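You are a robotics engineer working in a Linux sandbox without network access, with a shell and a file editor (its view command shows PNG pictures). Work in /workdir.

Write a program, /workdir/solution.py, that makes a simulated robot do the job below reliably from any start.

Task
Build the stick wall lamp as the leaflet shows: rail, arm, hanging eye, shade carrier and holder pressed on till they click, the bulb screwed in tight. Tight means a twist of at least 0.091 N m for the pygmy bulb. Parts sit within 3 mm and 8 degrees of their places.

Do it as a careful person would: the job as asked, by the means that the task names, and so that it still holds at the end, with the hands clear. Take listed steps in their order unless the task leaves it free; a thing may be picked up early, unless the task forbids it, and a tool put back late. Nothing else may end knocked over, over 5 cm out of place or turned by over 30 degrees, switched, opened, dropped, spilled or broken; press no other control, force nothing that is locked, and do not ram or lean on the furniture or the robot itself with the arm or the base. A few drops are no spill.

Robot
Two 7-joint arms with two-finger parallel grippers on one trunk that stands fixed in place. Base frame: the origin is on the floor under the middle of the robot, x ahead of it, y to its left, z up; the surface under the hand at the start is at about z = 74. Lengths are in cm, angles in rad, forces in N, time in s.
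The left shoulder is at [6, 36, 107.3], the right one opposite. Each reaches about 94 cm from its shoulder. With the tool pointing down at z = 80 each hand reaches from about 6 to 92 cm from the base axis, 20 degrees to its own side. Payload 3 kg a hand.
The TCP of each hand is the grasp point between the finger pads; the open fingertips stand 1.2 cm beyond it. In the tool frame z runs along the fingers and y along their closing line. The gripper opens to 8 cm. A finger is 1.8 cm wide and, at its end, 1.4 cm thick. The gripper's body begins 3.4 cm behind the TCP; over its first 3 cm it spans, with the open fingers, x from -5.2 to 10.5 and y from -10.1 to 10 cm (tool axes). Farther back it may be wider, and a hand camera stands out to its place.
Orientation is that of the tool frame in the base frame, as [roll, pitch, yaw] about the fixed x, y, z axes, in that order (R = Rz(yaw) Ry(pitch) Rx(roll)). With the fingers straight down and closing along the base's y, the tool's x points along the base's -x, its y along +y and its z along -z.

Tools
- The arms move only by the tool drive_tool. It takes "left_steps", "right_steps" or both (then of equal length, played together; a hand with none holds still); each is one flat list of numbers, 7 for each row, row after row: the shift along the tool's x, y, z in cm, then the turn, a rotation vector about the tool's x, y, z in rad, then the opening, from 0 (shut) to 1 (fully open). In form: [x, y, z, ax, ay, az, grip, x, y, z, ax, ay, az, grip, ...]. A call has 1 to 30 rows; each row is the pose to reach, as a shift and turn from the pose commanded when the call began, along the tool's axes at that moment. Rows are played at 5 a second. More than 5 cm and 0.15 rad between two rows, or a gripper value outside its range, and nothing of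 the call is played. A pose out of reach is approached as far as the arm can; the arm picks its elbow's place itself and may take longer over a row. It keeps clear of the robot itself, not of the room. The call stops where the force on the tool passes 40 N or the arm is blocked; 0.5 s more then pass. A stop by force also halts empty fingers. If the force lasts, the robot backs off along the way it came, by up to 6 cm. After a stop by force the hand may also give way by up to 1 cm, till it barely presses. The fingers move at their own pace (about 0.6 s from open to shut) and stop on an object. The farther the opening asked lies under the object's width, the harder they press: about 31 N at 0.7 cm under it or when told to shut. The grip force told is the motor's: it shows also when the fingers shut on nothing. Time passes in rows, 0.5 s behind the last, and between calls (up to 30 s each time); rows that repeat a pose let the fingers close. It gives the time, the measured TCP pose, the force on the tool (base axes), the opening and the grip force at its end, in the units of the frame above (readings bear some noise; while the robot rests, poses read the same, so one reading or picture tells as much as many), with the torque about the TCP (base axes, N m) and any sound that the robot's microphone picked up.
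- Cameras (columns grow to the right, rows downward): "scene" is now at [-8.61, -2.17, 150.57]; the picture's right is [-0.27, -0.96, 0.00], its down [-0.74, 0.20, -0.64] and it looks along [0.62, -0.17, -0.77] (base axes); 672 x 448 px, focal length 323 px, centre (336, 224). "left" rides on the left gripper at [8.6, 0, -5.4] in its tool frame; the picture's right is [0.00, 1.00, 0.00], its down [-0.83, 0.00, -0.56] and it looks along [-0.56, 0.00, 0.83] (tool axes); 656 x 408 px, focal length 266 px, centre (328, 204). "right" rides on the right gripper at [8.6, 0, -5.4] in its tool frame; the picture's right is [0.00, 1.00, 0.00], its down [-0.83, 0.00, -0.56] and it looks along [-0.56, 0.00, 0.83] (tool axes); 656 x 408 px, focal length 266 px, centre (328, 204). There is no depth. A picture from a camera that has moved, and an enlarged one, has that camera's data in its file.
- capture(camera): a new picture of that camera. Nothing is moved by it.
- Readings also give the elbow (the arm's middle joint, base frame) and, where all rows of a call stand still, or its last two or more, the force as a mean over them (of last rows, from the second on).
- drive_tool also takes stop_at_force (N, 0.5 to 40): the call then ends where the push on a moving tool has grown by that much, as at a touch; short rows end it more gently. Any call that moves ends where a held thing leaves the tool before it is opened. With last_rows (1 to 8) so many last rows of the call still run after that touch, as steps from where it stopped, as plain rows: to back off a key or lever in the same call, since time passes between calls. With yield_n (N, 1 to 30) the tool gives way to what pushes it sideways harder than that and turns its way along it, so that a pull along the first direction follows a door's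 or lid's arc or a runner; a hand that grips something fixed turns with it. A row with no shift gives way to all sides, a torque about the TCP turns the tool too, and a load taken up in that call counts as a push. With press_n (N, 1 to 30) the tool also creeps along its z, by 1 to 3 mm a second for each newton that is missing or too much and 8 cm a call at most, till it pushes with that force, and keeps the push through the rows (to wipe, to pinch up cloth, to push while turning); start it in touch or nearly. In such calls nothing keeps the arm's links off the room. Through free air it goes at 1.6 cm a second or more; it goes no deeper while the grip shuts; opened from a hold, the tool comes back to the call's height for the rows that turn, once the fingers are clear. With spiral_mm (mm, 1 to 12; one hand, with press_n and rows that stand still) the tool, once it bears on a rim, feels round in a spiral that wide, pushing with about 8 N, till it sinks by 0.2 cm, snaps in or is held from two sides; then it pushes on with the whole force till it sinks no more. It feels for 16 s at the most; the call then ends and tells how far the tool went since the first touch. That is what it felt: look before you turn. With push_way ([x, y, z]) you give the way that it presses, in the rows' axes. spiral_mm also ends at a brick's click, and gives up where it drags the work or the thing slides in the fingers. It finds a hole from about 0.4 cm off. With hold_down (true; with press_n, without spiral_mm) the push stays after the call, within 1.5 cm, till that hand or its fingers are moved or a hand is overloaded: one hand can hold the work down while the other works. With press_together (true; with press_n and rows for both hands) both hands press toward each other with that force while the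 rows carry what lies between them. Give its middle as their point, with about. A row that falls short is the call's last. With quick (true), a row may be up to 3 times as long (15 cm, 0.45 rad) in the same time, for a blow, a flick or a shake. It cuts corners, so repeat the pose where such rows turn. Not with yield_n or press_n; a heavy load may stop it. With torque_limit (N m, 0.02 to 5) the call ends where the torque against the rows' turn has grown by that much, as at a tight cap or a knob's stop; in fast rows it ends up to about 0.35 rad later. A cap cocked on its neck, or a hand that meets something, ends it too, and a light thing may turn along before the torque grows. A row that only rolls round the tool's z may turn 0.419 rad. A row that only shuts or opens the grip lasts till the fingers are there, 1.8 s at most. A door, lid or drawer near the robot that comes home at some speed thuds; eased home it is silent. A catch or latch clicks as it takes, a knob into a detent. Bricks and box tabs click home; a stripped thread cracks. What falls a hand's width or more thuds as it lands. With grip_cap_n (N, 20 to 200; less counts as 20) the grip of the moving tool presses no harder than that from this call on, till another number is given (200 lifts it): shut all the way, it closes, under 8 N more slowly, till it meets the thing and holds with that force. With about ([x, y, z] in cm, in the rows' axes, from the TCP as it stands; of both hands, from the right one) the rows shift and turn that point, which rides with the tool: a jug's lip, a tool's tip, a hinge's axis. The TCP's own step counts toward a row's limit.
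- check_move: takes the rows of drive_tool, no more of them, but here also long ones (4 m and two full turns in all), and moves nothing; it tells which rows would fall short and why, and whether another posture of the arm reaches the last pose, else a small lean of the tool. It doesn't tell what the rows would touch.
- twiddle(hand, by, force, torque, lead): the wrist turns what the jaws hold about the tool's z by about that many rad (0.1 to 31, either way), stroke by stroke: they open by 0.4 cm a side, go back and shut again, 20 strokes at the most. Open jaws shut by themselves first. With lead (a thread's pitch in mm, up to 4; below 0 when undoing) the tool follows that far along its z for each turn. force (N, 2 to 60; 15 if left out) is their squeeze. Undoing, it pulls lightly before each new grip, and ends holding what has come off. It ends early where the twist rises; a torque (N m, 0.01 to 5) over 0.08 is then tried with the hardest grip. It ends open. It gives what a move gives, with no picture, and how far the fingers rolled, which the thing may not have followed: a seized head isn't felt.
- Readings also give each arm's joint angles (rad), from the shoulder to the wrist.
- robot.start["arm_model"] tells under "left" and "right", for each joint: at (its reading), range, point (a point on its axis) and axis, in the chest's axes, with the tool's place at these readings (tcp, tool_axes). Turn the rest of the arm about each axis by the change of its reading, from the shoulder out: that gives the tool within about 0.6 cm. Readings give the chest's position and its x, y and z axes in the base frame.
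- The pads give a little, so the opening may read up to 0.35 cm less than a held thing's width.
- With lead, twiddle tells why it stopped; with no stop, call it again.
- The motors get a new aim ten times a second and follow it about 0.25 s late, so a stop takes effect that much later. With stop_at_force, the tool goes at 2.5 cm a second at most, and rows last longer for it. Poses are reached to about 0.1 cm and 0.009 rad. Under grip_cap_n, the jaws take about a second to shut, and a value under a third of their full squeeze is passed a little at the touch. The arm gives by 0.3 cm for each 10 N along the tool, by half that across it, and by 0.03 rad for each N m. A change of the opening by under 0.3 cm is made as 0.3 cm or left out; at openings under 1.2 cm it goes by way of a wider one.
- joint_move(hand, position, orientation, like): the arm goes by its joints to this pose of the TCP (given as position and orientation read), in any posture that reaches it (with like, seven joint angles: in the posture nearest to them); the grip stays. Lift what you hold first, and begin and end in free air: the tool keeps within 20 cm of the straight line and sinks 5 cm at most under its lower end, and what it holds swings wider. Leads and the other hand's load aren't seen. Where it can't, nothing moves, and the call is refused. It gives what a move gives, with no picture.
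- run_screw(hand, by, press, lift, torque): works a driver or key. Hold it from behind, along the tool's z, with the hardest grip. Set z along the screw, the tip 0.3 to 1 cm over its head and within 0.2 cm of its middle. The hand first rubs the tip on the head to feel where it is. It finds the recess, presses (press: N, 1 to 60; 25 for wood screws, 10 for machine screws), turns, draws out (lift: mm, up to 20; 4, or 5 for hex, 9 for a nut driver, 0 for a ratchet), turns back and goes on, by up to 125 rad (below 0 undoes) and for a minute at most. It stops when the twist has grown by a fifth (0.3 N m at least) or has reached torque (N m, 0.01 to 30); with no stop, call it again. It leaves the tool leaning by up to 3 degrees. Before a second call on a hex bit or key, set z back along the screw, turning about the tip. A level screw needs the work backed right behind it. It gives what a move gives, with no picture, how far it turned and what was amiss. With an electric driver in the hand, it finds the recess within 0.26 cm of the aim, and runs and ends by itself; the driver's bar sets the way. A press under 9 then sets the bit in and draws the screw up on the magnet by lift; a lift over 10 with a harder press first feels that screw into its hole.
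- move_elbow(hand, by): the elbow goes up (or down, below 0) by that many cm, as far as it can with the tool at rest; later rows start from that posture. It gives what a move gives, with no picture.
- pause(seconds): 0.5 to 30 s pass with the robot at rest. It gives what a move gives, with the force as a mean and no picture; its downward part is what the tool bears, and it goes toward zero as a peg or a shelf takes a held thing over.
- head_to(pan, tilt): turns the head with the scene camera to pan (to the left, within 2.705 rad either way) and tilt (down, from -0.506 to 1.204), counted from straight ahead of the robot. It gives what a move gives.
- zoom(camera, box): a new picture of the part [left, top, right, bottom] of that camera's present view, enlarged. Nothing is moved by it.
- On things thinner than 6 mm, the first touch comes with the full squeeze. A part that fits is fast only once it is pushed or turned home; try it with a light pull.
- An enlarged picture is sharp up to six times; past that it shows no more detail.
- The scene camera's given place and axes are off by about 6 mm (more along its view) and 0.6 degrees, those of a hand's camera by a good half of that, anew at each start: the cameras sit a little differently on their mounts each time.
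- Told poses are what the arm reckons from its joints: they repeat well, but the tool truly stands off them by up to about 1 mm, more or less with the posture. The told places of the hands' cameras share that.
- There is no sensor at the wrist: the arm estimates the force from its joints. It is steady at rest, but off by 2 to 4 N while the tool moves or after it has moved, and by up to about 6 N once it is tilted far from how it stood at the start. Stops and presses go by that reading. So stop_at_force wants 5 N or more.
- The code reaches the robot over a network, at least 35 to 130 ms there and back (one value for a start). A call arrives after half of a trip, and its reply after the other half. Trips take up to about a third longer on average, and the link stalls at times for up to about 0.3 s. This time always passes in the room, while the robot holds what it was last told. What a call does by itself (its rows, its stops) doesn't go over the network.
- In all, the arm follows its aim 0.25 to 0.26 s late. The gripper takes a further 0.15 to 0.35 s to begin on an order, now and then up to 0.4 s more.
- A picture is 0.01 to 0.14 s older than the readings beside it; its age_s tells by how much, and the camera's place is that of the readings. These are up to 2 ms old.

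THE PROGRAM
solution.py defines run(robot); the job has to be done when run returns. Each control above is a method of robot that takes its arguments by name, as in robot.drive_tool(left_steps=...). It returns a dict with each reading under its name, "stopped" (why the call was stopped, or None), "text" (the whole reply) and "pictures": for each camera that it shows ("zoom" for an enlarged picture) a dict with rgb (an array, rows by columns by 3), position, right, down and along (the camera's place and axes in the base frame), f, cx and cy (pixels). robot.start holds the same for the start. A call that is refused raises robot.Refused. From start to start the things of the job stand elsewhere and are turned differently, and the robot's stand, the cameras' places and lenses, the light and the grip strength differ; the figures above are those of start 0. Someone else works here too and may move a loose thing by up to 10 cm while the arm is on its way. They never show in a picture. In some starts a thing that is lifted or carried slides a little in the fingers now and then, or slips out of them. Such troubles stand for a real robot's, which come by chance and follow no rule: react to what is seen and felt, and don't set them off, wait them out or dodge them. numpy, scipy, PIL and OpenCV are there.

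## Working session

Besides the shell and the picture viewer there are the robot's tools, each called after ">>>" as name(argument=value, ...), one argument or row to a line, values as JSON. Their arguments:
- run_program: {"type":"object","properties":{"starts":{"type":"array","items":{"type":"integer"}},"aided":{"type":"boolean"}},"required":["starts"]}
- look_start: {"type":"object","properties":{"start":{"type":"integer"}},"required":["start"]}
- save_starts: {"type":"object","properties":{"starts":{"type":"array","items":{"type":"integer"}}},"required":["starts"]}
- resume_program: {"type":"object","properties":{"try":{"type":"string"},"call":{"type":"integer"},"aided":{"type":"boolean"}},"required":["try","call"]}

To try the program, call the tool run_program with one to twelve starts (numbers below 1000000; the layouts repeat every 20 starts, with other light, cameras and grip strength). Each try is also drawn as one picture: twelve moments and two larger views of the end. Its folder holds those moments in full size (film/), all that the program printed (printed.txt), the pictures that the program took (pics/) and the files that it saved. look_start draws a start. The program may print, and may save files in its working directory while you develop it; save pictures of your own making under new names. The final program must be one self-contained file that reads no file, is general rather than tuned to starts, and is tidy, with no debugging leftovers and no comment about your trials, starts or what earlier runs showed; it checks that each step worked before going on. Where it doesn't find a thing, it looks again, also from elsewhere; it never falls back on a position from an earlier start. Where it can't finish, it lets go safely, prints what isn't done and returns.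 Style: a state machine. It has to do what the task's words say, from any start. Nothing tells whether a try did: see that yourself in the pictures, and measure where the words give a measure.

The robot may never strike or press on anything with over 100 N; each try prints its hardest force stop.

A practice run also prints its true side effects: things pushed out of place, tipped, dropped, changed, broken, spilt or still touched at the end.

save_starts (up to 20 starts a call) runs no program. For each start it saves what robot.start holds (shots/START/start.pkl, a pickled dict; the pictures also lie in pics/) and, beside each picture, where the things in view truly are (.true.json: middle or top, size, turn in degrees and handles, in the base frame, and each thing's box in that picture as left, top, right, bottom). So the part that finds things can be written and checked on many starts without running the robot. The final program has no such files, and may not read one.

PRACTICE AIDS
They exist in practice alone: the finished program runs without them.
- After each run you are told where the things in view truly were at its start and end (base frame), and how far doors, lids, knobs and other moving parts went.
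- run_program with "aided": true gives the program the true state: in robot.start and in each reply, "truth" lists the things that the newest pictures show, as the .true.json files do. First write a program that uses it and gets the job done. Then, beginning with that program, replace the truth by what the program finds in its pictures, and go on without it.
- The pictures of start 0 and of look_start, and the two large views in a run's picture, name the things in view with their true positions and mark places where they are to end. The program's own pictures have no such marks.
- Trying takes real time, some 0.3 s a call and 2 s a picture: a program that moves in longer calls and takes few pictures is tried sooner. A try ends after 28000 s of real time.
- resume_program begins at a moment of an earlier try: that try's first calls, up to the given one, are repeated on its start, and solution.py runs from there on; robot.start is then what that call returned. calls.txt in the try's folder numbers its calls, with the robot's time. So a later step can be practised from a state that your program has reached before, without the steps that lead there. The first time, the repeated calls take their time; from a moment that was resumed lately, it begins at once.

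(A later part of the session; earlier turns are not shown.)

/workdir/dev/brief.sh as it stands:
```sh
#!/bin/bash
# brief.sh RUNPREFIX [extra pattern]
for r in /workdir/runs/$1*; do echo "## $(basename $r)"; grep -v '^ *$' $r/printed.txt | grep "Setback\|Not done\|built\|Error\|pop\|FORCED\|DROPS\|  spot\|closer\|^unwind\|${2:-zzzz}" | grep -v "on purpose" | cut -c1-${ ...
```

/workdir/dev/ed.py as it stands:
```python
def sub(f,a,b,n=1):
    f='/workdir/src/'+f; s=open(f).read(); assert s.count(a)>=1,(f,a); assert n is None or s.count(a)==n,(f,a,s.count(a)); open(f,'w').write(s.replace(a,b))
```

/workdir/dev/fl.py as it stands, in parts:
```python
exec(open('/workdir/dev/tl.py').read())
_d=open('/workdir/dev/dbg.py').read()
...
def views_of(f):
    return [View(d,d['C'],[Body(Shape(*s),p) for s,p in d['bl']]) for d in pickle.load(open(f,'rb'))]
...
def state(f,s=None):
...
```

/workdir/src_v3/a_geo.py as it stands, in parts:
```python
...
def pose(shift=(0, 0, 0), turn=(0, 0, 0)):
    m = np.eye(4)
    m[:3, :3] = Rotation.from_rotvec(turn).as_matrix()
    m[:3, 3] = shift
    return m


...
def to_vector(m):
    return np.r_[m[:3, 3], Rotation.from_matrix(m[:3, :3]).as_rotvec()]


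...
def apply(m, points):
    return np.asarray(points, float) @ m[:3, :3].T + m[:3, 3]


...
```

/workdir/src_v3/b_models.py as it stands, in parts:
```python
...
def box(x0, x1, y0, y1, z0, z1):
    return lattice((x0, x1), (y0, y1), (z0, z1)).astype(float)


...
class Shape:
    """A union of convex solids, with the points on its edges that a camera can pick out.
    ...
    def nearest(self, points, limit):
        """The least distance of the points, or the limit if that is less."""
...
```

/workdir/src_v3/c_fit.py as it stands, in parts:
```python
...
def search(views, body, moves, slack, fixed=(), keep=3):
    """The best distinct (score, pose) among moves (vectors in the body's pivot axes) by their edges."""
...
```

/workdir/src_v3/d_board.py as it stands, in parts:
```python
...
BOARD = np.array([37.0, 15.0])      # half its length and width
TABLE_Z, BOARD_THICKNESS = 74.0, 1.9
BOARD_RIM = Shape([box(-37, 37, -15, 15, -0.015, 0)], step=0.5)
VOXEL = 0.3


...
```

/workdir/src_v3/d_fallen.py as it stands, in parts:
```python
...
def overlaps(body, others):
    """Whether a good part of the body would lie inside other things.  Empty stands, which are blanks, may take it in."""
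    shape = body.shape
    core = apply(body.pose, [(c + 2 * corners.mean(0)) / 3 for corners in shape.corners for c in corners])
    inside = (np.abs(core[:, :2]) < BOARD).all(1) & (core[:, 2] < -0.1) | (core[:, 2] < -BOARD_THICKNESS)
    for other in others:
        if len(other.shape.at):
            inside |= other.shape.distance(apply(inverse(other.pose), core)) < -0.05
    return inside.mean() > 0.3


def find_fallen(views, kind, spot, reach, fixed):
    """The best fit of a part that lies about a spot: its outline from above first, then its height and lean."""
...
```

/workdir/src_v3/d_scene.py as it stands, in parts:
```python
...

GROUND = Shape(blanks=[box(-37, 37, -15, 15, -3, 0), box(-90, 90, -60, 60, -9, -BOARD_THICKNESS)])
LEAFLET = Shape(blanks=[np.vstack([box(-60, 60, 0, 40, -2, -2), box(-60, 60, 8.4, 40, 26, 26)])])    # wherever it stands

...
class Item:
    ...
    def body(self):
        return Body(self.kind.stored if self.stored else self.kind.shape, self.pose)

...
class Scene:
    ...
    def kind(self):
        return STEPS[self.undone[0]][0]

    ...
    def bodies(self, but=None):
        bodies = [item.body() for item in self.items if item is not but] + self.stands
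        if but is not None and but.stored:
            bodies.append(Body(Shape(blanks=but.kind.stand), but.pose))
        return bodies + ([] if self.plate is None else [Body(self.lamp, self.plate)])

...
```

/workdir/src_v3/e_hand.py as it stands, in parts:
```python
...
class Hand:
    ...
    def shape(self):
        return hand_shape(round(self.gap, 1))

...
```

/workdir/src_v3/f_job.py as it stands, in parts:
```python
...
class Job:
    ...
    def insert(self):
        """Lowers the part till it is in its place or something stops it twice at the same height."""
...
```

>>> run_program(
  starts=[0,1,2,3,4,5],
  aided=true,
)

```text
start 0: the program ran to its end; ended at 1277 s after 835 calls; force stops 0; side effects: none; picture: runs/040_start0/film.png
truly, at the start (base frame, cm): slatted back plate middle [52.9, -13.6, 76.6], turned -92.0 degrees; triangle brace middle [52.2, 5.0, 79.1], turned -92.0 degrees; triangle brace middle [59.1, 4.7, 79.1], turned -92.0 degrees; drum shade middle [55.1, -43.2, 81.6], turned -92.0 degrees; notched rail middle [43.2, 7.4, 77.2], turned -92.0 degrees; forked arm middle [58.1, 15.2, 81.8], turned -92.0 degrees; hanging eye middle [47.7, 17.9, 76.5], turned -92.0 degrees; shade carrier middle [42.6, -32.1, 77.2], turned -92.0 degrees; ribbed bulb holder middle [54.5, -32.7, 78.1], turned -92.0 degrees; pygmy bulb middle [42.1, -42.6, 79.1], turned -92.0 degrees; green craft board middle [50.9, -13.5, 76.1], turned -92.0 degrees; stick wall lamp leaflet middle [81.0, -12.3, 87.3], turned -89.0 degrees
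truly, at the end (base frame, cm): slatted back plate middle [52.8, -13.4, 76.6], turned -93.0 degrees; triangle brace middle [51.9, -7.3, 79.7], turned -93.0 degrees; triangle brace middle [54.3, -7.5, 79.7], turned -93.0 degrees; drum shade middle [53.1, -9.3, 94.5], turned -70.0 degrees; notched rail middle [52.8, -12.1, 77.0], turned -93.0 degrees; forked arm middle [53.0, -9.4, 82.5], turned -92.0 degrees; hanging eye middle [53.4, -2.4, 77.1], turned -93.0 degrees; shade carrier middle [53.0, -9.4, 88.5], turned -93.0 degrees; ribbed bulb holder middle [53.0, -9.4, 91.1], turned -93.0 degrees; pygmy bulb middle [53.0, -9.4, 94.3], turned -90.0 degrees; green craft board middle [50.9, -13.5, 76.1], turned -92.0 degrees; stick wall lamp leaflet middle [81.0, -12.3, 87.3], turned -89.0 degrees
.00 sw 0.82 w 5.60 at [0.  0.  9.6] -> right c0.1 lean 0.00 sw 0.96 w 5.60 at [0.  0.  9.6] 
sight [ 0.056  0.128 -0.071  0.    -0.     0.004] 0.66/187
at [-0.064  0.048  0.    -0.004 -0.004  0.004] False 8.398849579973826
gap 5.6 for 5.6
measure: slid [-0.026  0.054  0.008 -0.004  0.002 -0.003] sup 0.80/211 lamp [-0.166  1.798  0.093 -0.001 -0.004 -0.011] sup 0.60/167
off [ 0.009 -0.052 10.173 -0.001  0.004 -0.   ]
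measure: slid [-0.029  0.02   0.023 -0.002 -0.003  0.002] sup 0.84/179 lamp [-0.228  1.807  0.043 -0.002 -0.003 -0.005] sup 0.72/114
off [-0.031 -0.042  2.043 -0.     0.004 -0.008]
in [ 0.108 -0.022  0.033 -0.007 -0.001  0.001] [-2.1, 0.4, 5.1] 5
inspect (array([ 0.086,  0.017, -0.047, -0.001, -0.005,  0.006]), '0.80/198') lamp [-0.21   1.845 -0.007] 0.67
inspect (array([-0.001,  0.003, -0.01 ,  0.004, -0.001,  0.004]), '0.81/31') (array([-0.032, -0.021,  0.004,  0.007, -0.   ,  0.006]), '0.76/35') lamp [-0.248  1.837 -0.015] 0.71
The lamp is built.
------------------------------------------------------------------------------------------------------------------------------------------------------------------------------------------------------------------------------------------------------------------------------------------------------------------------------------------------------------------------------------------------------------------------------------------------------------------------------------------------------------------------------------------------------------------------------------------------------------------------------------------------------------------------------------------------------------------------------------------------------------------------------------------------------------------------------------------------------------------------------------------------------------------------------------------------------------------------------------------------------------------------------------------------------------------------------------------------------------------------------------------------------------------------------------------------------------------------------------------------------------------------------------------------------------------------------------------------------------------------------------------------------------------------------------------------------------------------------------------------------------------------------------------------------------
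real time 1150 cpu 203

start 1: the program ran to its end; ended at 1142 s after 761 calls; force stops 0; side effects: none; picture: runs/040_start1/film.png
truly, at the start (base frame, cm): slatted back plate middle [51.9, -6.7, 76.6], turned -91.0 degrees; triangle brace middle [50.8, 11.8, 79.1], turned -91.0 degrees; triangle brace middle [57.8, 11.7, 79.1], turned -91.0 degrees; drum shade middle [54.8, -36.3, 81.6], turned -91.0 degrees; notched rail middle [41.8, 14.0, 77.2], turned -91.0 degrees; forked arm middle [56.5, 22.2, 81.8], turned -91.0 degrees; hanging eye middle [46.1, 24.6, 76.5], turned -91.0 degrees; shade carrier middle [42.0, -25.5, 77.2], turned -91.0 degrees; ribbed bulb holder middle [54.0, -25.8, 78.1], turned -91.0 degrees; pygmy bulb middle [41.8, -36.0, 79.1], turned -91.0 degrees; stick wall lamp leaflet middle [80.4, -11.6, 87.3], turned -99.0 degrees; green craft board middle [49.9, -6.7, 76.1], turned -91.0 degrees
truly, at the end (base frame, cm): slatted back plate middle [51.9, -6.7, 76.6], turned -91.0 degrees; triangle brace middle [50.9, -0.7, 79.7], turned -91.0 degrees; triangle brace middle [53.2, -0.7, 79.7], turned -91.0 degrees; drum shade middle [52.0, -2.8, 94.5], turned -91.0 degrees; notched rail middle [51.9, -5.4, 77.0], turned -91.0 degrees; forked arm middle [52.0, -2.7, 82.5], turned -91.0 degrees; hanging eye middle [52.2, 4.3, 77.1], turned -91.0 degrees; shade carrier middle [52.0, -2.7, 88.5], turned -91.0 degrees; ribbed bulb holder middle [52.0, -2.7, 91.1], turned -90.0 degrees; pygmy bulb middle [52.0, -2.8, 94.3], turned 101.0 degrees; green craft board middle [49.9, -6.7, 76.1], turned -91.0 degrees; stick wall lamp leaflet middle [80.4, -11.6, 87.3], turned -99.0 degrees
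.00 sw 0.95 w 5.60 at [0.  0.  9.6] -> right c0.1 lean 0.01 sw 0.98 w 5.60 at [0.  0.  9.6] 
sight [-0.005  0.007  0.004  0.     0.     0.025] 0.69/188
at [ 0.008 -0.006  0.017 -0.006 -0.002  0.001] False 8.399999999999997
gap 5.61 for 5.6
measure: slid [-0.053 -0.095 -0.048  0.003  0.006  0.008] sup 0.66/232 lamp [-0.065  2.083  0.001 -0.002  0.001  0.002] sup 0.57/174
off [-0.001  0.051 10.338  0.005 -0.007 -0.006]
measure: slid [ 0.063  0.01  -0.006  0.    -0.004 -0.012] sup 0.82/176 lamp [ 0.062  2.082 -0.013 -0.003  0.001  0.005] sup 0.61/119
off [-0.083 -0.132  1.96  -0.001  0.005  0.012]
in [-0.048  0.009  0.04  -0.001  0.004  0.003] [1.3, 0.2, 4.8] 5
inspect (array([-0.02 ,  0.064, -0.004, -0.005,  0.008, -0.004]), '0.80/192') lamp [-0.061  2.078  0.01 ] 0.67
inspect (array([-0.008, -0.005, -0.021,  0.002, -0.003,  0.001]), '0.79/31') (array([-0.097,  0.005,  0.003,  0.004,  0.006,  0.003]), '0.75/36') lamp [-0.061  1.927  0.   ] 0.69
The lamp is built.
--------------------------------------------------------------------------------------------------------------------------------------------------------------------------------------------------------------------------------------------------------------------------------------------------------------------------------------------------------------------------------------------------------------------------------------------------------------------------------------------------------------------------------------------------------------------------------------------------------------------------------------------------------------------------------------------------------------------------------------------------------------------------------------------------------------------------------------------------------------------------------------------------------------------------------------------------------------------------------------------------------------------------------------------------------------------------------------------------------------------------------------------------------------------------------------------------------------------------------------------------------------------------------------------------------------------------------------------------------------------------------------------------------------------------------------------------------------------------------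----------------------------------------------------------------------------
real time 1026 cpu 172

start 2: the program ran to its end; ended at 1940 s after 1367 calls; force stops 0; side effects: none; picture: runs/040_start2/film.png
truly, at the start (base frame, cm): slatted back plate middle [61.8, -15.0, 76.6], turned -93.0 degrees; triangle brace middle [61.4, 3.5, 79.1], turned -93.0 degrees; triangle brace middle [68.4, 3.1, 79.1], turned -93.0 degrees; drum shade middle [63.5, -44.7, 81.6], turned -93.0 degrees; notched rail middle [52.5, 6.1, 77.2], turned -93.0 degrees; forked arm middle [67.5, 13.7, 81.8], turned -93.0 degrees; hanging eye middle [57.2, 16.5, 76.5], turned -93.0 degrees; shade carrier middle [51.1, -33.4, 77.2], turned -93.0 degrees; ribbed bulb holder middle [63.1, -34.1, 78.1], turned -93.0 degrees; pygmy bulb middle [50.5, -43.9, 79.1], turned -93.0 degrees; green craft board middle [59.8, -14.9, 76.1], turned -93.0 degrees
truly, at the end (base frame, cm): slatted back plate middle [61.9, -15.0, 76.6], turned -94.0 degrees; triangle brace middle [61.1, -8.9, 79.7], turned -94.0 degrees; triangle brace middle [63.5, -9.0, 79.7], turned -94.0 degrees; drum shade middle [62.1, -11.0, 94.5], turned -94.0 degrees; notched rail middle [62.0, -13.7, 77.0], turned -94.0 degrees; forked arm middle [62.1, -11.0, 82.5], turned 86.0 degrees; hanging eye middle [62.6, -4.0, 77.1], turned -94.0 degrees; shade carrier middle [62.1, -11.0, 88.5], turned -94.0 degrees; ribbed bulb holder middle [62.1, -11.0, 91.1], turned -95.0 degrees; pygmy bulb middle [62.1, -11.0, 94.3], turned 141.0 degrees; green craft board middle [59.8, -14.9, 76.1], turned -93.0 degrees
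 the arm would meet the other arm; short by 0.8 cm and 0.105 rad; another posture of the arm reaches the last pose)
   check row 3, 4, 5 (row 3: the arm would meet the other arm; short by 2.6 cm and 0.297 rad; another posture of the arm reaches the last pose)
   check row 3, 4, 5 (row 3: the arm would meet the other arm; short by 4.2 cm and 0.419 rad; another posture of the arm reaches the last pose)
inspect (array([-0.027,  0.008, -0.03 ,  0.001,  0.002, -0.003]), '0.81/32') (array([-0.047,  0.011,  0.05 ,  0.137, -0.001,  0.007]), '0.78/37') lamp [-0.066  1.998 -0.01 ] 0.72
straighten [-5.761  0.079  5.644 -2.495  0.003 -1.906]
inspect (array([-0.024,  0.008, -0.019,  0.   , -0.001, -0.002]), '0.81/31') (array([ 0.002,  0.037, -0.016,  0.002,  0.001,  0.002]), '0.73/36') lamp [-0.098  1.963 -0.01 ] 0.73
   check row 2, 3 (row 2: the arm would meet the other arm; short by 14.2 cm and 0.0 rad; another posture of the arm reaches the last pose)
The lamp is built.
--------------------------------------------------------------------------------------------------------------------------------------------------------------------------------------------------------------------------------------------------------------------------------------------------------------------------------------------------------------------------------------------------------------------------------------------------------------------------------------------------------------------------------------------------------------------------------------------------------------------------------------------------------------------------------------------------------------------------------------------------------------------------------------------------------------------------------------------------------------------------------------------------------------------------------------------------------------------------------------------------------------------------------------------------------------------------------------------------------------------------------------------------------------------------------------------------------------------------------------------------------------------------------------------------------------------------------------------------------------------------------------------------------------------------------------------------------------------------------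----------------------------------------------------------------------------
real time 1922 cpu 292

start 3: the program ran to its end; ended at 1110 s after 756 calls; force stops 0; side effects: none; picture: runs/040_start3/film.png
truly, at the start (base frame, cm): slatted back plate middle [51.6, -8.2, 76.6], turned -94.0 degrees; triangle brace middle [51.4, 10.4, 79.1], turned -94.0 degrees; triangle brace middle [58.3, 9.9, 79.1], turned -94.0 degrees; drum shade middle [53.2, -37.9, 81.6], turned -94.0 degrees; notched rail middle [42.5, 12.9, 77.2], turned -94.0 degrees; forked arm middle [57.5, 20.5, 81.8], turned -94.0 degrees; hanging eye middle [47.2, 23.4, 76.5], turned -94.0 degrees; shade carrier middle [40.9, -26.5, 77.2], turned -94.0 degrees; ribbed bulb holder middle [52.9, -27.3, 78.1], turned -94.0 degrees; pygmy bulb middle [40.2, -37.0, 79.1], turned -94.0 degrees; green craft board middle [49.6, -8.1, 76.1], turned -94.0 degrees; stick wall lamp leaflet middle [82.9, -1.1, 87.3], turned -77.0 degrees
truly, at the end (base frame, cm): slatted back plate middle [51.7, -8.3, 76.6], turned -95.0 degrees; triangle brace middle [51.0, -2.2, 79.7], turned -95.0 degrees; triangle brace middle [53.3, -2.5, 79.7], turned -95.0 degrees; drum shade middle [52.1, -4.3, 94.5], turned -95.0 degrees; notched rail middle [51.8, -7.0, 77.0], turned -95.0 degrees; forked arm middle [52.0, -4.3, 82.5], turned -95.0 degrees; hanging eye middle [52.6, 2.7, 77.1], turned -95.0 degrees; shade carrier middle [52.0, -4.3, 88.5], turned 176.0 degrees; ribbed bulb holder middle [52.0, -4.3, 91.1], turned -95.0 degrees; pygmy bulb middle [52.0, -4.3, 94.3], turned 133.0 degrees; green craft board middle [49.7, -8.1, 76.1], turned -94.0 degrees
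.11 sw 0.99 w 5.60 at [0.  0.  9.6] -> right c0.1 lean 0.00 sw 0.95 w 5.60 at [0.  0.  9.6] 
sight [ 0.017 -0.007 -0.008 -0.    -0.    -0.001] 0.68/186
at [-0.085 -0.049 -0.006 -0.001 -0.     0.   ] False 8.433362206154827
gap 5.61 for 5.6
measure: slid [-0.045  0.018 -0.026 -0.001  0.008 -0.001] sup 0.78/219 lamp [ 0.12   1.966  0.077  0.    -0.004 -0.015] sup 0.60/168
off [-0.013  0.021 10.254  0.004 -0.006  0.001]
measure: slid [ 0.003  0.005  0.003 -0.001 -0.002  0.003] sup 0.84/179 lamp [ 0.089  1.983  0.046 -0.    -0.002 -0.011] sup 0.72/115
off [-0.042  0.018  2.044 -0.     0.006 -0.005]
in [-0.11   0.011  0.005  0.001  0.005 -0.007] [0.6, 0.0, 6.5] 5
inspect (array([-0.089, -0.028, -0.01 , -0.006,  0.002, -0.005]), '0.81/197') lamp [ 0.064  1.965 -0.014] 0.71
inspect (array([ 0.023, -0.03 , -0.002,  0.002,  0.004,  0.003]), '0.79/30') (array([-0.008, -0.014,  0.005,  0.004, -0.   ,  0.008]), '0.78/36') lamp [-0.004  1.926 -0.019] 0.73
The lamp is built.
--------------------------------------------------------------------------------------------------------------------------------------------------------------------------------------------------------------------------------------------------------------------------------------------------------------------------------------------------------------------------------------------------------------------------------------------------------------------------------------------------------------------------------------------------------------------------------------------------------------------------------------------------------------------------------------------------------------------------------------------------------------------------------------------------------------------------------------------------------------------------------------------------------------------------------------------------------------------------------------------------------------------------------------------------------------------------------------------------------------------------------------------------------------------------------------------------------------------------------------------------------------------------------------------------------------------------------------------------------------------------------------------------------------------------------------------------------------------------------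----------------------------------------------------------------------------
real time 1026 cpu 197

start 4: the program ran to its end; ended at 3550 s after 2440 calls; force stops 1, the hardest at 40 N; side effects: none; picture: runs/040_start4/film.png
truly, at the start (base frame, cm): slatted back plate middle [56.2, -0.6, 76.6], turned -92.0 degrees; triangle brace middle [55.3, 18.0, 79.1], turned -92.0 degrees; triangle brace middle [62.3, 17.7, 79.1], turned -92.0 degrees; drum shade middle [58.7, -30.2, 81.6], turned -92.0 degrees; notched rail middle [46.4, 20.3, 77.2], turned -92.0 degrees; forked arm middle [61.2, 28.3, 81.8], turned -92.0 degrees; hanging eye middle [50.7, 30.9, 76.5], turned -92.0 degrees; shade carrier middle [46.0, -19.2, 77.2], turned -92.0 degrees; ribbed bulb holder middle [58.0, -19.7, 78.1], turned -92.0 degrees; pygmy bulb middle [45.7, -29.7, 79.1], turned -92.0 degrees; green craft board middle [54.2, -0.5, 76.1], turned -92.0 degrees; stick wall lamp leaflet middle [85.5, 3.2, 87.3], turned -84.0 degrees
truly, at the end (base frame, cm): slatted back plate middle [57.1, -0.7, 76.6], turned -94.0 degrees; triangle brace middle [56.3, 5.4, 79.7], turned -93.0 degrees; triangle brace middle [58.7, 5.3, 79.7], turned -93.0 degrees; drum shade middle [58.7, -30.2, 81.6], turned -92.0 degrees; notched rail middle [57.2, 0.6, 77.0], turned -94.0 degrees; forked arm middle [57.4, 3.3, 82.5], turned -93.0 degrees; hanging eye middle [57.8, 10.3, 77.1], turned -93.0 degrees; shade carrier middle [57.4, 3.3, 88.5], turned -90.0 degrees; ribbed bulb holder middle [45.0, -4.3, 78.0], turned -67.0 degrees; pygmy bulb middle [45.7, -29.7, 79.1], turned -92.0 degrees
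7 -0.081  0.121 -0.009  0.008 -0.005] [1.5, 1.6, 24.5] 4
press False [-0.08  -0.102  0.111 -0.009  0.009 -0.005] [1.4, 1.3, 30.4] 4
press False [ 0.005 -0.057  0.111 -0.01   0.01  -0.004] [1.4, 2.3, 33.6] 4
measure: slid [ 0.027 -0.029 -0.019  0.008 -0.002  0.183] sup 0.59/29 lamp [ 0.036  3.146  0.054  0.001 -0.     0.04 ] sup 0.67/116
off [-0.052 -0.08   0.133 -0.008  0.001 -0.183]
in [ 0.004 -0.026  0.143  0.001  0.003  0.005] [1.0, -0.8, 1.7] 4
press False [ 0.028 -0.035  0.133 -0.002  0.002  0.006] [1.1, -2.0, 11.0] 4
press False [ 0.051 -0.05   0.133 -0.004  0.001  0.005] [0.8, -2.4, 15.1] 4
press False [ 0.091 -0.101  0.093 -0.004  0.001  0.005] [-0.2, -1.8, 20.8] 4
press False [ 0.079 -0.03   0.083 -0.007 -0.002  0.005] [0.1, -1.9, 24.1] 4
press False [ 0.034 -0.031  0.073 -0.008 -0.003  0.005] [0.2, -0.7, 28.0] 4
press False [ 0.046 -0.047  0.063 -0.009 -0.004  0.005] [-0.2, -1.0, 33.4] 4
Setback: the holder does not go in
Not done: holder, bulb, shade
--------------------------------------------------------------------------------------------------------------------------------------------------------------------------------------------------------------------------------------------------------------------------------------------------------------------------------------------------------------------------------------------------------------------------------------------------------------------------------------------------------------------------------------------------------------------------------------------------------------------------------------------------------------------------------------------------------------------------------------------------------------------------------------------------------------------------------------------------------------------------------------------------------------------------------------------------------------------------------------------------------------------------------------------------------------------------------------------------------------------------------------------------------------------------------------------------------------------------------------------------------------------------------------------------------------------------------------------------------------------------------------------------------------------------------------------------------------------------------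----------------------------------------------------------------------------
real time 3742 cpu 582

start 5: the program ran to its end; ended at 1155 s after 787 calls; force stops 0; side effects: none; picture: runs/040_start5/film.png
truly, at the start (base frame, cm): slatted back plate middle [56.9, -8.8, 76.6], turned -93.0 degrees; triangle brace middle [56.3, 9.7, 79.1], turned -93.0 degrees; triangle brace middle [63.3, 9.3, 79.1], turned -93.0 degrees; drum shade middle [58.8, -38.5, 81.6], turned -93.0 degrees; notched rail middle [47.5, 12.2, 77.2], turned -93.0 degrees; forked arm middle [62.4, 19.9, 81.8], turned -93.0 degrees; hanging eye middle [52.0, 22.7, 76.5], turned -93.0 degrees; shade carrier middle [46.4, -27.3, 77.2], turned -93.0 degrees; ribbed bulb holder middle [58.4, -27.9, 78.1], turned -93.0 degrees; pygmy bulb middle [45.8, -37.8, 79.1], turned -93.0 degrees; green craft board middle [54.9, -8.7, 76.1], turned -93.0 degrees
truly, at the end (base frame, cm): slatted back plate middle [57.0, -8.7, 76.6], turned -94.0 degrees; triangle brace middle [56.2, -2.6, 79.7], turned -94.0 degrees; triangle brace middle [58.6, -2.8, 79.7], turned -94.0 degrees; drum shade middle [57.2, -4.7, 94.5], turned -94.0 degrees; notched rail middle [57.1, -7.4, 77.0], turned -94.0 degrees; forked arm middle [57.3, -4.7, 82.5], turned -94.0 degrees; hanging eye middle [57.8, 2.3, 77.1], turned -94.0 degrees; shade carrier middle [57.3, -4.7, 88.5], turned -94.0 degrees; ribbed bulb holder middle [57.3, -4.7, 91.1], turned -94.0 degrees; pygmy bulb middle [57.3, -4.7, 94.3], turned 124.0 degrees; green craft board middle [54.9, -8.7, 76.1], turned -93.0 degrees
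 5.6
measure: slid [-0.043  0.012 -0.044  0.001 -0.001 -0.004] sup 0.71/213 lamp [-0.107  2.096  0.119  0.    -0.001 -0.015] sup 0.58/174
off [-0.086 -0.018 10.366  0.002 -0.001  0.005]
measure: slid [ 0.008 -0.015  0.049 -0.    -0.004 -0.   ] sup 0.82/178 lamp [-0.139  2.139  0.103  0.    -0.002 -0.011] sup 0.72/116
off [ 0.035  0.067  1.932 -0.001  0.002 -0.007]
in [ 0.023 -0.039 -0.008 -0.003  0.003 -0.007] [-0.3, 0.5, 3.4] 5
inspect (array([ 0.023, -0.034, -0.001, -0.001,  0.004, -0.009]), '0.80/199') lamp [-0.136  2.142 -0.012] 0.70
inspect (array([-0.017, -0.05 ,  0.016, -0.137,  0.001,  0.002]), '0.80/36') (array([ 0.011,  0.011, -0.013, -0.001,  0.002, -0.003]), '0.76/36') lamp [-0.208  2.111 -0.015] 0.72
straighten [-5.704 -0.065  5.692  2.501  0.004  1.899]
inspect (array([ 0.038, -0.007, -0.046,  0.   , -0.008, -0.001]), '0.80/31') (array([ 0.002,  0.01 , -0.004, -0.   ,  0.001, -0.003]), '0.77/36') lamp [-0.215  2.13  -0.015] 0.73
The lamp is built.
--------------------------------------------------------------------------------------------------------------------------------------------------------------------------------------------------------------------------------------------------------------------------------------------------------------------------------------------------------------------------------------------------------------------------------------------------------------------------------------------------------------------------------------------------------------------------------------------------------------------------------------------------------------------------------------------------------------------------------------------------------------------------------------------------------------------------------------------------------------------------------------------------------------------------------------------------------------------------------------------------------------------------------------------------------------------------------------------------------------------------------------------------------------------------------------------------------------------------------------------------------------------------------------------------------------------------------------------------------------------------------------------------------------------------------------------------------------------------------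----------------------------------------------------------------------------
real time 1113 cpu 168
```

```bash
cd /workdir && W=150 dev/brief.sh 040 | grep -v "  spot\|closer" ; grep -n "=====\|^plan\|FORCED\|closer\|pop\|Setback" runs/040_start4/printed.txt | cut -c1-190 | head -60
```

```text
## 040_start0
 1 DROPS ['arm', 'bulb', 'shade']
 1 FORCED arm [-29.02    6.057   4.594] call 172
 1 Setback: the right hand fell short by 4.3 cm and 0.01 rad
 1 FORCED bulb [29.52  -7.435  9.771] call 494
 1 FORCED shade [18.594  4.377  3.495] call 698
 1 The lamp is built.
## 040_start1
 1 DROPS ['arm', 'shade carrier', 'bulb']
 1 FORCED arm [-29.085   5.99    4.622] call 163
 1 FORCED shade carrier [12.    -4.616  3.463] call 379
 1 FORCED bulb [22.291 -5.518 19.731] call 556
 1 The lamp is built.
## 040_start2
 1 DROPS ['brace', 'arm', 'bulb']
 3 Setback: the brace does not go in
 1 FORCED brace [-9.155  0.909  3.543] call 444
 1 FORCED arm [-28.991   6.081   6.991] call 606
 1 Setback: the left hand fell short by 3.0 cm and 0.00 rad
 1 Setback: the right hand fell short by 7.1 cm and 0.00 rad
 1 Setback: the right hand fell short by 7.7 cm and 0.01 rad
 1 FORCED bulb [29.415 -7.395 18.962] call 1115
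 1 The lamp is built.
## 040_start3
 1 DROPS ['arm', 'shade carrier', 'shade']
 1 FORCED arm [-29.001   5.932   4.662] call 164
 1 unwind left [-1.339  0.232  2.037  2.576  1.758  0.093 -2.178] 0.0 2.5
 1 FORCED shade carrier [10.84  -4.034 10.016] call 367
 1 FORCED shade [28.603  5.351  3.452] call 619
 1 The lamp is built.
## 040_start4
 1 DROPS ['rail', 'holder', 'bulb']
 1 FORCED rail [-9.231 -2.268  4.442] call 63
 1 FORCED holder [18.123  4.404  3.652] call 420
 3 Setback: the holder does not go in
 3 Setback: the holder does not go in
 3 Setback: the holder does not go in
 3 Setback: the holder does not go in
 1 Not done: holder, bulb, shade
## 040_start5
 1 DROPS ['brace', 'shade carrier', 'holder']
 1 FORCED brace [-17.678   0.588   3.53 ] call 128
 1 FORCED shade carrier [11.906 -4.42   3.521] call 388
 1 FORCED holder [ 5.573  3.223 16.317] call 532
 1 The lamp is built.
23:===== rail 56.2
24:plan left c1.2 lean 0.15 sw 0.97 w 0.95 at [0.  0.  1.6] -> left c0.4 lean 0.15 sw 0.97 w 0.95 at [0.  0.  1.6] 
28:FORCED rail [-9.231 -2.268  4.442] call 63
29:Setback: dropped on purpose
41:===== rail 161.9
44:  closer [-9.214 -2.24   0.569  0.008  0.002  0.008] 0.67/290
45:===== rail 242.7
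46:plan left c2.7 lean 0.45 sw 0.96 w 0.95 at [0.  0.  1.7] -> left c2.5 lean 0.45 sw 0.97 w 0.95 at [0.  0.  1.7] 
59:===== brace 286.9
60:plan left c0.4 lean 0.15 sw 0.97 w 0.35 at [1.6 0.  6. ] -> left c0.4 lean 0.15 sw 0.97 w 0.35 at [1.6 0.  6. ] 
91:===== brace 335.8
92:plan left c0.2 lean 0.00 sw 0.97 w 0.35 at [1.6 0.  6. ] -> left c0.1 lean 0.00 sw 0.97 w 0.35 at [1.6 0.  6. ] 
101:===== arm 376.9
102:plan left c0.1 lean 0.00 sw 0.96 w 1.82 at [0.  0.  9.8] -> left c0.1 lean 0.00 sw 0.97 w 1.82 at [0.  0.  9.8] 
115:===== hanging eye 422.6
119:plan left c1.1 lean 0.30 sw 0.97 w 1.12 at [-0.2  0.   1.7] -> left c0.9 lean 0.30 sw 0.97 w 1.12 at [-0.2  0.   1.7] 
137:===== shade carrier 479.7
138:plan right c2.3 lean 0.15 sw 0.97 w 5.71 at [0.  0.  1.8] -> right c0.3 lean 0.15 sw 0.96 w 5.71 at [0.  0.  1.8] 
152:===== holder 526.4
153:plan right c0.3 lean 0.00 sw 0.18 w 2.90 at [0.  0.  3.3] -> right c0.2 lean 0.00 sw 0.16 w 2.90 at [0.  0.  3.3] 
157:FORCED holder [18.123  4.404  3.652] call 420
158:Setback: dropped on purpose
164:===== holder 613.4
167:  closer [24.611  4.463 -0.837  0.005 -0.002  2.278] 0.40/169
174:  closer [ 29.905 -18.817  -2.423  -0.277   1.74    2.287] 0.51/7
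175:===== holder 927.0
176:plan right c6.9 lean 0.60 sw -1.86 w 2.90 at [0.  0.  3.3] -> right c1.9 lean 0.60 sw 0.57 w 2.90 at [0.  0.  3.3] 
223:Setback: the holder does not go in
250:Setback: the holder does not go in
283:Setback: the holder does not go in
292:===== holder 1380.7
295:  closer [11.969 -8.986 -0.805  0.002  0.003  0.42 ] 0.41/224
300:  closer [ 20.401 -18.983  -1.986  -1.228   0.228   0.241] 0.32/46
302:===== holder 1649.8
303:plan right c0.3 lean 0.00 sw 1.00 w 2.90 at [0.  0.  3.3] -> right c0.1 lean 0.00 sw 0.56 w 2.90 at [0.  0.  3.3] 
346:Setback: the holder does not go in
411:Setback: the holder does not go in
445:Setback: the holder does not go in
455:===== holder 2149.9
458:  closer [12.037 -9.03  -0.814  0.002  0.001  1.603] 0.45/224
464:===== holder 2394.1
465:plan right c0.3 lean 0.00 sw 1.00 w 2.90 at [0.  0.  3.3] -> right c0.1 lean 0.00 sw 0.95 w 2.90 at [0.  0.  3.3] 
506:Setback: the holder does not go in
560:Setback: the holder does not go in
599:Setback: the holder does not go in
607:===== holder 2893.2
610:  closer [11.97  -8.971 -0.804 -0.003  0.002 -3.028] 0.44/225
616:===== holder 3138.1
617:plan right c0.3 lean 0.00 sw 0.69 w 2.90 at [0.  0.  3.3] -> right c0.1 lean 0.00 sw 0.56 w 2.90 at [0.  0.  3.3] 
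657:Setback: the holder does not go in
717:Setback: the holder does not go in
756:Setback: the holder does not go in
```

```bash
cd /workdir && sed -n 164,196p runs/040_start4/printed.txt | cut -c1-200; ls runs/040_start4/*hunt* | xargs -n1 basename | tr '\n' ' '; sed -n 59,90p runs/040_start4/printed.txt | cut -c1-200
```

```text
===== holder 613.4
hunt holder [18.123  4.404  3.652] [[24.8, 4.8, 0.0], [18.1, 4.4, 0.0], [25.2, 8.8, 0.0], [-26.4, -13.2, 0.0], [7.6, -18.8, -1.9], [-32.8, -13.2, 0.0], [30.4, -18.4, -1.9]]
  spot [24.8  4.8  0. ] 4 (array([24.604,  4.449, -0.817,  0.003,  0.   ,  2.273]), '0.41/84')
  closer [24.611  4.463 -0.837  0.005 -0.002  2.278] 0.40/169
  spot [18.123  4.404  0.   ] 4 (array([19.091,  7.064,  0.839,  1.246, -1.2  ,  1.16 ]), '0.20/70')
  spot [25.2  8.8  0. ] 4 (array([28.738,  6.446, -1.331, -0.117, -0.085,  1.862]), '0.19/27')
  spot [-26.4 -13.2   0. ] 4 (array([-31.343, -13.471,   0.203,   2.169,   0.109,   2.17 ]), '0.25/80')
  spot [  7.6 -18.8  -1.9] 4 (array([  7.004, -21.525,  -0.95 ,   0.817,  -1.348,  -0.761]), '0.20/38')
  spot [-32.8 -13.2   0. ] 4 (array([-31.23 , -14.696,   2.708,  -0.586,  -1.656,  -1.806]), '0.24/106')
  spot [ 30.4 -18.4  -1.9] 4 (array([ 30.029, -18.817,  -2.316,  -0.85 ,  -1.176,  -1.593]), '0.40/14')
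  closer [ 29.905 -18.817  -2.423  -0.277   1.74    2.287] 0.51/7
===== holder 927.0
plan right c6.9 lean 0.60 sw -1.86 w 2.90 at [0.  0.  3.3] -> right c1.9 lean 0.60 sw 0.57 w 2.90 at [0.  0.  3.3] 
sight [ 0.016  0.011 -0.012  0.     0.     0.06 ] 0.62/22
at [ 0.008  0.023 -0.012  0.003 -0.004 -0.001] False 1.7790660121963975
gap 2.91 for 2.9
measure: slid [-0.352  0.022 -0.564  0.02  -0.166  0.022] sup 0.46/26 lamp [-0.121  2.211 -0.02   0.     0.002 -0.007] sup 0.74/116
off [-0.182 -0.465  2.695 -0.151  0.066 -0.035]
measure: slid [0.252 0.007 0.366 0.005 0.173 0.02 ] sup 0.37/33 lamp [-0.143  2.212 -0.038  0.001  0.004 -0.009] sup 0.76/108
off [ 0.156  0.52   0.897  0.16  -0.062 -0.019]
measure: slid [ 0.162  0.003  0.239  0.144 -0.007  0.209] sup 0.47/34 lamp [-0.15   2.227 -0.029  0.001  0.002 -0.008] sup 0.76/104
off [-0.001  0.029  1.002 -0.006  0.006 -0.256]
measure: slid [ 0.029 -0.016 -0.057  0.002 -0.012  0.007] sup 0.52/23 lamp [-0.101  2.19  -0.005  0.     0.001 -0.009] sup 0.76/103
off [-0.046 -0.034  1.354 -0.016  0.001 -0.008]
in [-0.033 -0.017  0.102  0.001  0.001  0.001] [0.2, 1.6, 1.3] 4
press False [-0.003 -0.024  0.093 -0.002  0.004  0.001] [0.6, 0.9, 11.6] 4
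press False [-0.058  0.001  0.083 -0.006  0.005 -0.002] [0.1, 1.4, 17.4] 4
press False [-0.137 -0.043  0.053 -0.006  0.005 -0.002] [-0.1, 0.5, 20.9] 4
press False [-0.101 -0.021  0.043 -0.009  0.006 -0.002] [1.2, 0.9, 26.6] 4
press False [-0.029  0.01   0.054 -0.01   0.008 -0.003] [1.4, 2.1, 30.1] 4
press False [-0.073 -0.025 -0.126 -0.01   0.009 -0.002] [0.8, 2.4, 32.1] 4
press False [-0.068 -0.078 -0.156 -0.011  0.009 -0.002] [0.5, 2.9, 36.3] 4
measure: slid [-0.204  0.026 -0.141 -0.047  0.017 -0.068] sup 0.81/14 lamp [-0.065  2.235 -0.002  0.004 -0.003 -0.006] sup 0.77/91
d1004_hunt.pkl d1045_hunt.pkl d1068_hunt.pkl d1091_hunt.pkl d1113_hunt.pkl d1157_hunt.pkl d132_hunt.pkl d1526_hunt.pkl d1567_hunt.pkl d1590_hunt.pkl d1613_hunt.pkl d1636_hunt.pkl d1658_hunt.pkl d2029_hunt.pkl d2071_hunt.pkl d2094_hunt.pkl d2116_hunt.pkl d2139_hunt.pkl d2160_hunt.pkl d489_hunt.pkl d529_hunt.pkl d550_hunt.pkl d573_hunt.pkl d596_hunt.pkl d619_hunt.pkl d641_hunt.pkl o02_hunt.jpg o27_hunt.jpg o28_hunt.jpg o51_hunt.jpg o52_hunt.jpg o75_hunt.jpg o98_hunt.jpg st_109_0_hunt.pkl st_1505_6_hunt.pkl st_2008_6_hunt.pkl st_468_6_hunt.pkl st_983_6_hunt.pkl ===== brace 286.9
plan left c0.4 lean 0.15 sw 0.97 w 0.35 at [1.6 0.  6. ] -> left c0.4 lean 0.15 sw 0.97 w 0.35 at [1.6 0.  6. ] 
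sight [0.067 0.027 0.002 0.    0.    0.001] 0.85/30
at [ 0.034  0.016 -0.002  0.002 -0.    -0.001] False 4.6759916246010365
gap 0.34 for 0.35
measure: slid [-0.01   0.015  0.046  0.     0.009  0.002] sup 0.77/38 lamp [ 0.05   2.018  0.086 -0.001 -0.001 -0.002] sup 0.69/192
off [ 0.033  0.02   1.607  0.     0.01  -0.003]
in [-0.04  -0.02  -0.053  0.     0.004 -0.003] [-0.2, 0.8, 5.5] 1
inspect (array([-0.207,  0.032, -0.222,  0.011,  0.02 ,  0.012]), '0.69/42') lamp [ 0.024  2.032 -0.001] 0.73
   check row 2 (row 2: the arm would meet the other arm; short by 4.5 cm and 0.0 rad; another posture of the arm reaches the last pose)
   check row 2 (row 2: the arm would meet the other arm; short by 4.5 cm and 0.0 rad; another posture of the arm reaches the last pose)
   check row 2 (row 2: the arm would meet the other arm; short by 4.5 cm and 0.0 rad; another posture of the arm reaches the last pose)
   check row 2 (row 2: the arm would meet the other arm; short by 6.7 cm and 0.0 rad; another posture of the arm reaches the last pose)
   check row 2 (row 2: the arm would meet the other arm; short by 6.7 cm and 0.0 rad; another posture of the arm reaches the last pose)
   check row 2 (row 2: the arm would meet the other arm; short by 6.7 cm and 0.0 rad; another posture of the arm reaches the last pose)
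   check row 2 (row 2: the arm would meet the other arm; short by 6.7 cm and 0.0 rad; another posture of the arm reaches the last pose)
   check row 2 (row 2: the arm would meet the other arm; short by 6.7 cm and 0.0 rad; another posture of the arm reaches the last pose)
   check row 2 (row 2: the arm would meet the other arm; short by 6.7 cm and 0.0 rad; another posture of the arm reaches the last pose)
   check row 2 (row 2: the arm would meet the other arm; short by 6.7 cm and 0.0 rad; another posture of the arm reaches the last pose)
   check row 2 (row 2: the arm would meet the other arm; short by 9.8 cm and 0.0 rad; another posture of the arm reaches the last pose)
   check row 2 (row 2: the arm would meet the other arm; short by 9.8 cm and 0.0 rad; another posture of the arm reaches the last pose)
   check row 2, 3 (row 2: the arm would meet the other arm; short by 9.8 cm and 0.0 rad; another posture of the arm reaches the last pose)
   check row 2 (row 2: the arm would meet the other arm; short by 9.8 cm and 0.0 rad; another posture of the arm reaches the last pose)
   check row 2 (row 2: the arm would meet the other arm; short by 6.4 cm and 0.0 rad; another posture of the arm reaches the last pose)
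   check row 2 (row 2: the arm would meet the other arm; short by 6.4 cm and 0.0 rad; another posture of the arm reaches the last pose)
   check row 2 (row 2: the arm would meet the other arm; short by 6.4 cm and 0.0 rad; another posture of the arm reaches the last pose)
   check row 2, 3 (row 2: the arm would meet the other arm; short by 10.3 cm and 0.0 rad; another posture of the arm reaches the last pose)
   check row 2 (row 2: the arm would meet the other arm; short by 10.3 cm and 0.0 rad; another posture of the arm reaches the last pose)
   check row 2, 3 (row 2: the arm would meet the other arm; short by 10.3 cm and 0.0 rad; another posture of the arm reaches the last pose)
   check row 2 (row 2: the arm would meet the other arm; short by 10.3 cm and 0.0 rad; another posture of the arm reaches the last pose)
   check  row 2 (row 2: the arm would meet the other arm; short by 4.2 cm and 0.0 rad; another posture of the arm reaches the last pose)
inspect (array([-0.028, -0.016, -0.039, -0.001,  0.003,  0.002]), '0.75/61') lamp [ 0.032  1.997 -0.002] 0.73
```

View /workdir/runs/040_start4/o27_hunt.jpg

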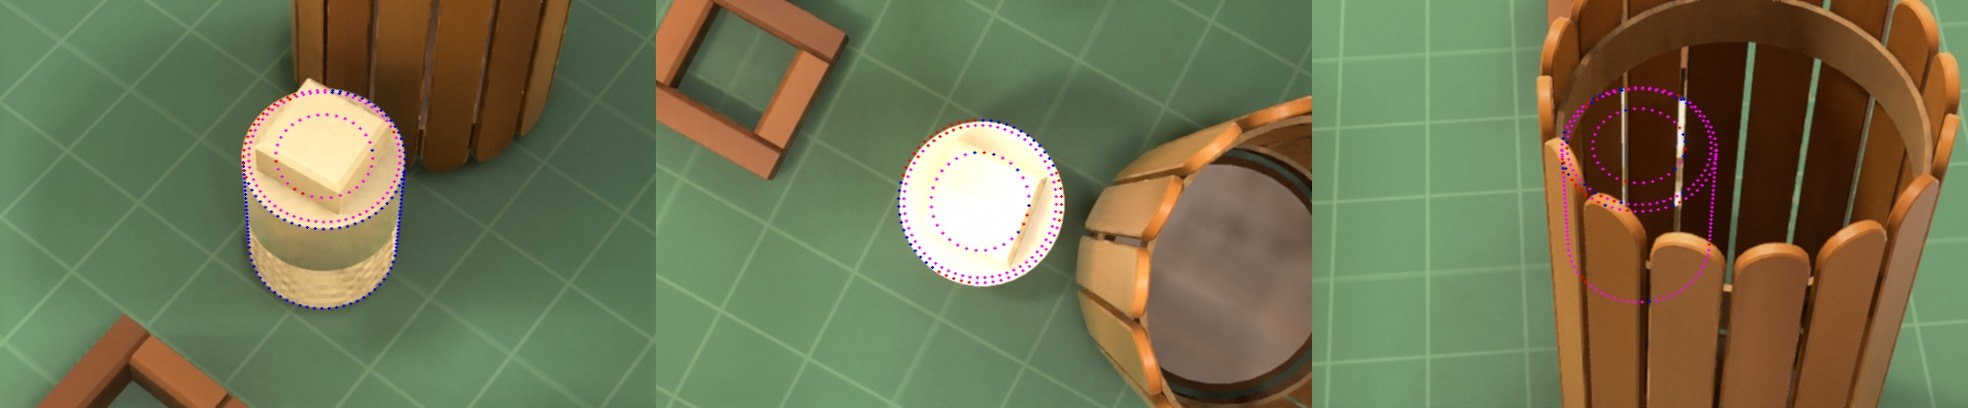

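```bash
cd /workdir && cat > /tmp/e4.py <<'EOF'
import sys; sys.path.insert(0,'/workdir/dev')
from ed import sub
sub('d_fallen.py','''    """Whether a good part of the body would lie inside other things.  Empty stands, which are blanks, may take it in."""''','''    """Whether the body would sink into the ground or lie inside other things.  Empty stands may take it in."""''')
sub('d_fallen.py','''    inside = (np.abs(core[:, :2]) < BOARD).all(1) & (core[:, 2] < -0.1) | (core[:, 2] < -BOARD_THICKNESS)
''','''    inside = np.zeros(len(core), bool)
''')
sub('d_fallen.py','''    return inside.mean() > 0.3
''','''    return inside.mean() > 0.3 or GROUND.nearest(apply(body.pose, shape.wire), 0.1) < -0.4
''')
sub('d_scene.py','''GROUND = Shape(blanks=[box(-37, 37, -15, 15, -3, 0), box(-90, 90, -60, 60, -9, -BOARD_THICKNESS)])
''','')
sub('d_board.py','''VOXEL = 0.3
''','''GROUND = Shape(blanks=[box(-37, 37, -15, 15, -9, 0), box(-90, 90, -60, 60, -20, -BOARD_THICKNESS)])
VOXEL = 0.3
''')
EOF
python3 /tmp/e4.py; sed -n 22,34p src/a_geo.py >/dev/null; cat > dev/t31.py <<'EOF'
exec(open('/workdir/dev/fl.py').read())
import re
for run in sys.argv[1:]:
  txt=open(run+'/printed.txt').read()
  spots=re.findall(r'  spot \[([^\]]*)\] \d (.*)',txt)
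  D=sorted(glob.glob(run+'/d*_hunt.pkl'),key=lambda f:int(re.search(r'/d(\d+)_',f).group(1)))
  S=sorted((int(re.search(r'st_(\d+)_',f).group(1)),f) for f in glob.glob(run+'/st_*_hunt.pkl'))
  last=None
  for f,(sp,res) in zip(D,spots):
    n=int(re.search(r'/d(\d+)_',f).group(1)); sf=[x for c,x in S if c<=n][-1]
    if sf==last: continue
    last=sf
    job=state(sf); kind=job.kind; t=time.time()
    fit=find_fallen(views_of(f),kind,np.array(sp.split(),float),max(3,.7*kind.shape.radius),job.scene.bodies())
    print(run[-10:],n,kind.name,'was',res[-12:],'now',fit and (to_vector(fit.pose).round(2),round(fit.pose[2,2],2),'%.2f/%.0f'%(fit.support,fit.seen)),'%.0fs'%(time.time()-t))
EOF
python3 dev/t31.py runs/040_start4
```

```text
040_start4 132 rail was  '0.65/146') now (array([-9.23, -2.24,  0.53,  0.01,  0.  ,  0.01]), np.float64(1.0), '0.65/146') 21s
040_start4 489 holder was , '0.41/84') now (array([24.61,  4.44,  4.28,  0.17, -3.14, -0.01]), np.float64(-1.0), '0.58/70') 7s
040_start4 1004 holder was  '0.43/112') now (array([11.98, -9.  ,  4.29, -1.81, -2.56, -0.  ]), np.float64(-1.0), '0.62/94') 8s
040_start4 1526 holder was  '0.45/112') now (array([12.04, -9.04,  4.28, -1.58, -2.71, -0.  ]), np.float64(-1.0), '0.63/94') 8s
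040_start4 2029 holder was  '0.45/112') now (array([11.99, -8.98,  4.3 , -2.78,  1.45,  0.01]), np.float64(-1.0), '0.65/93') 8s
```

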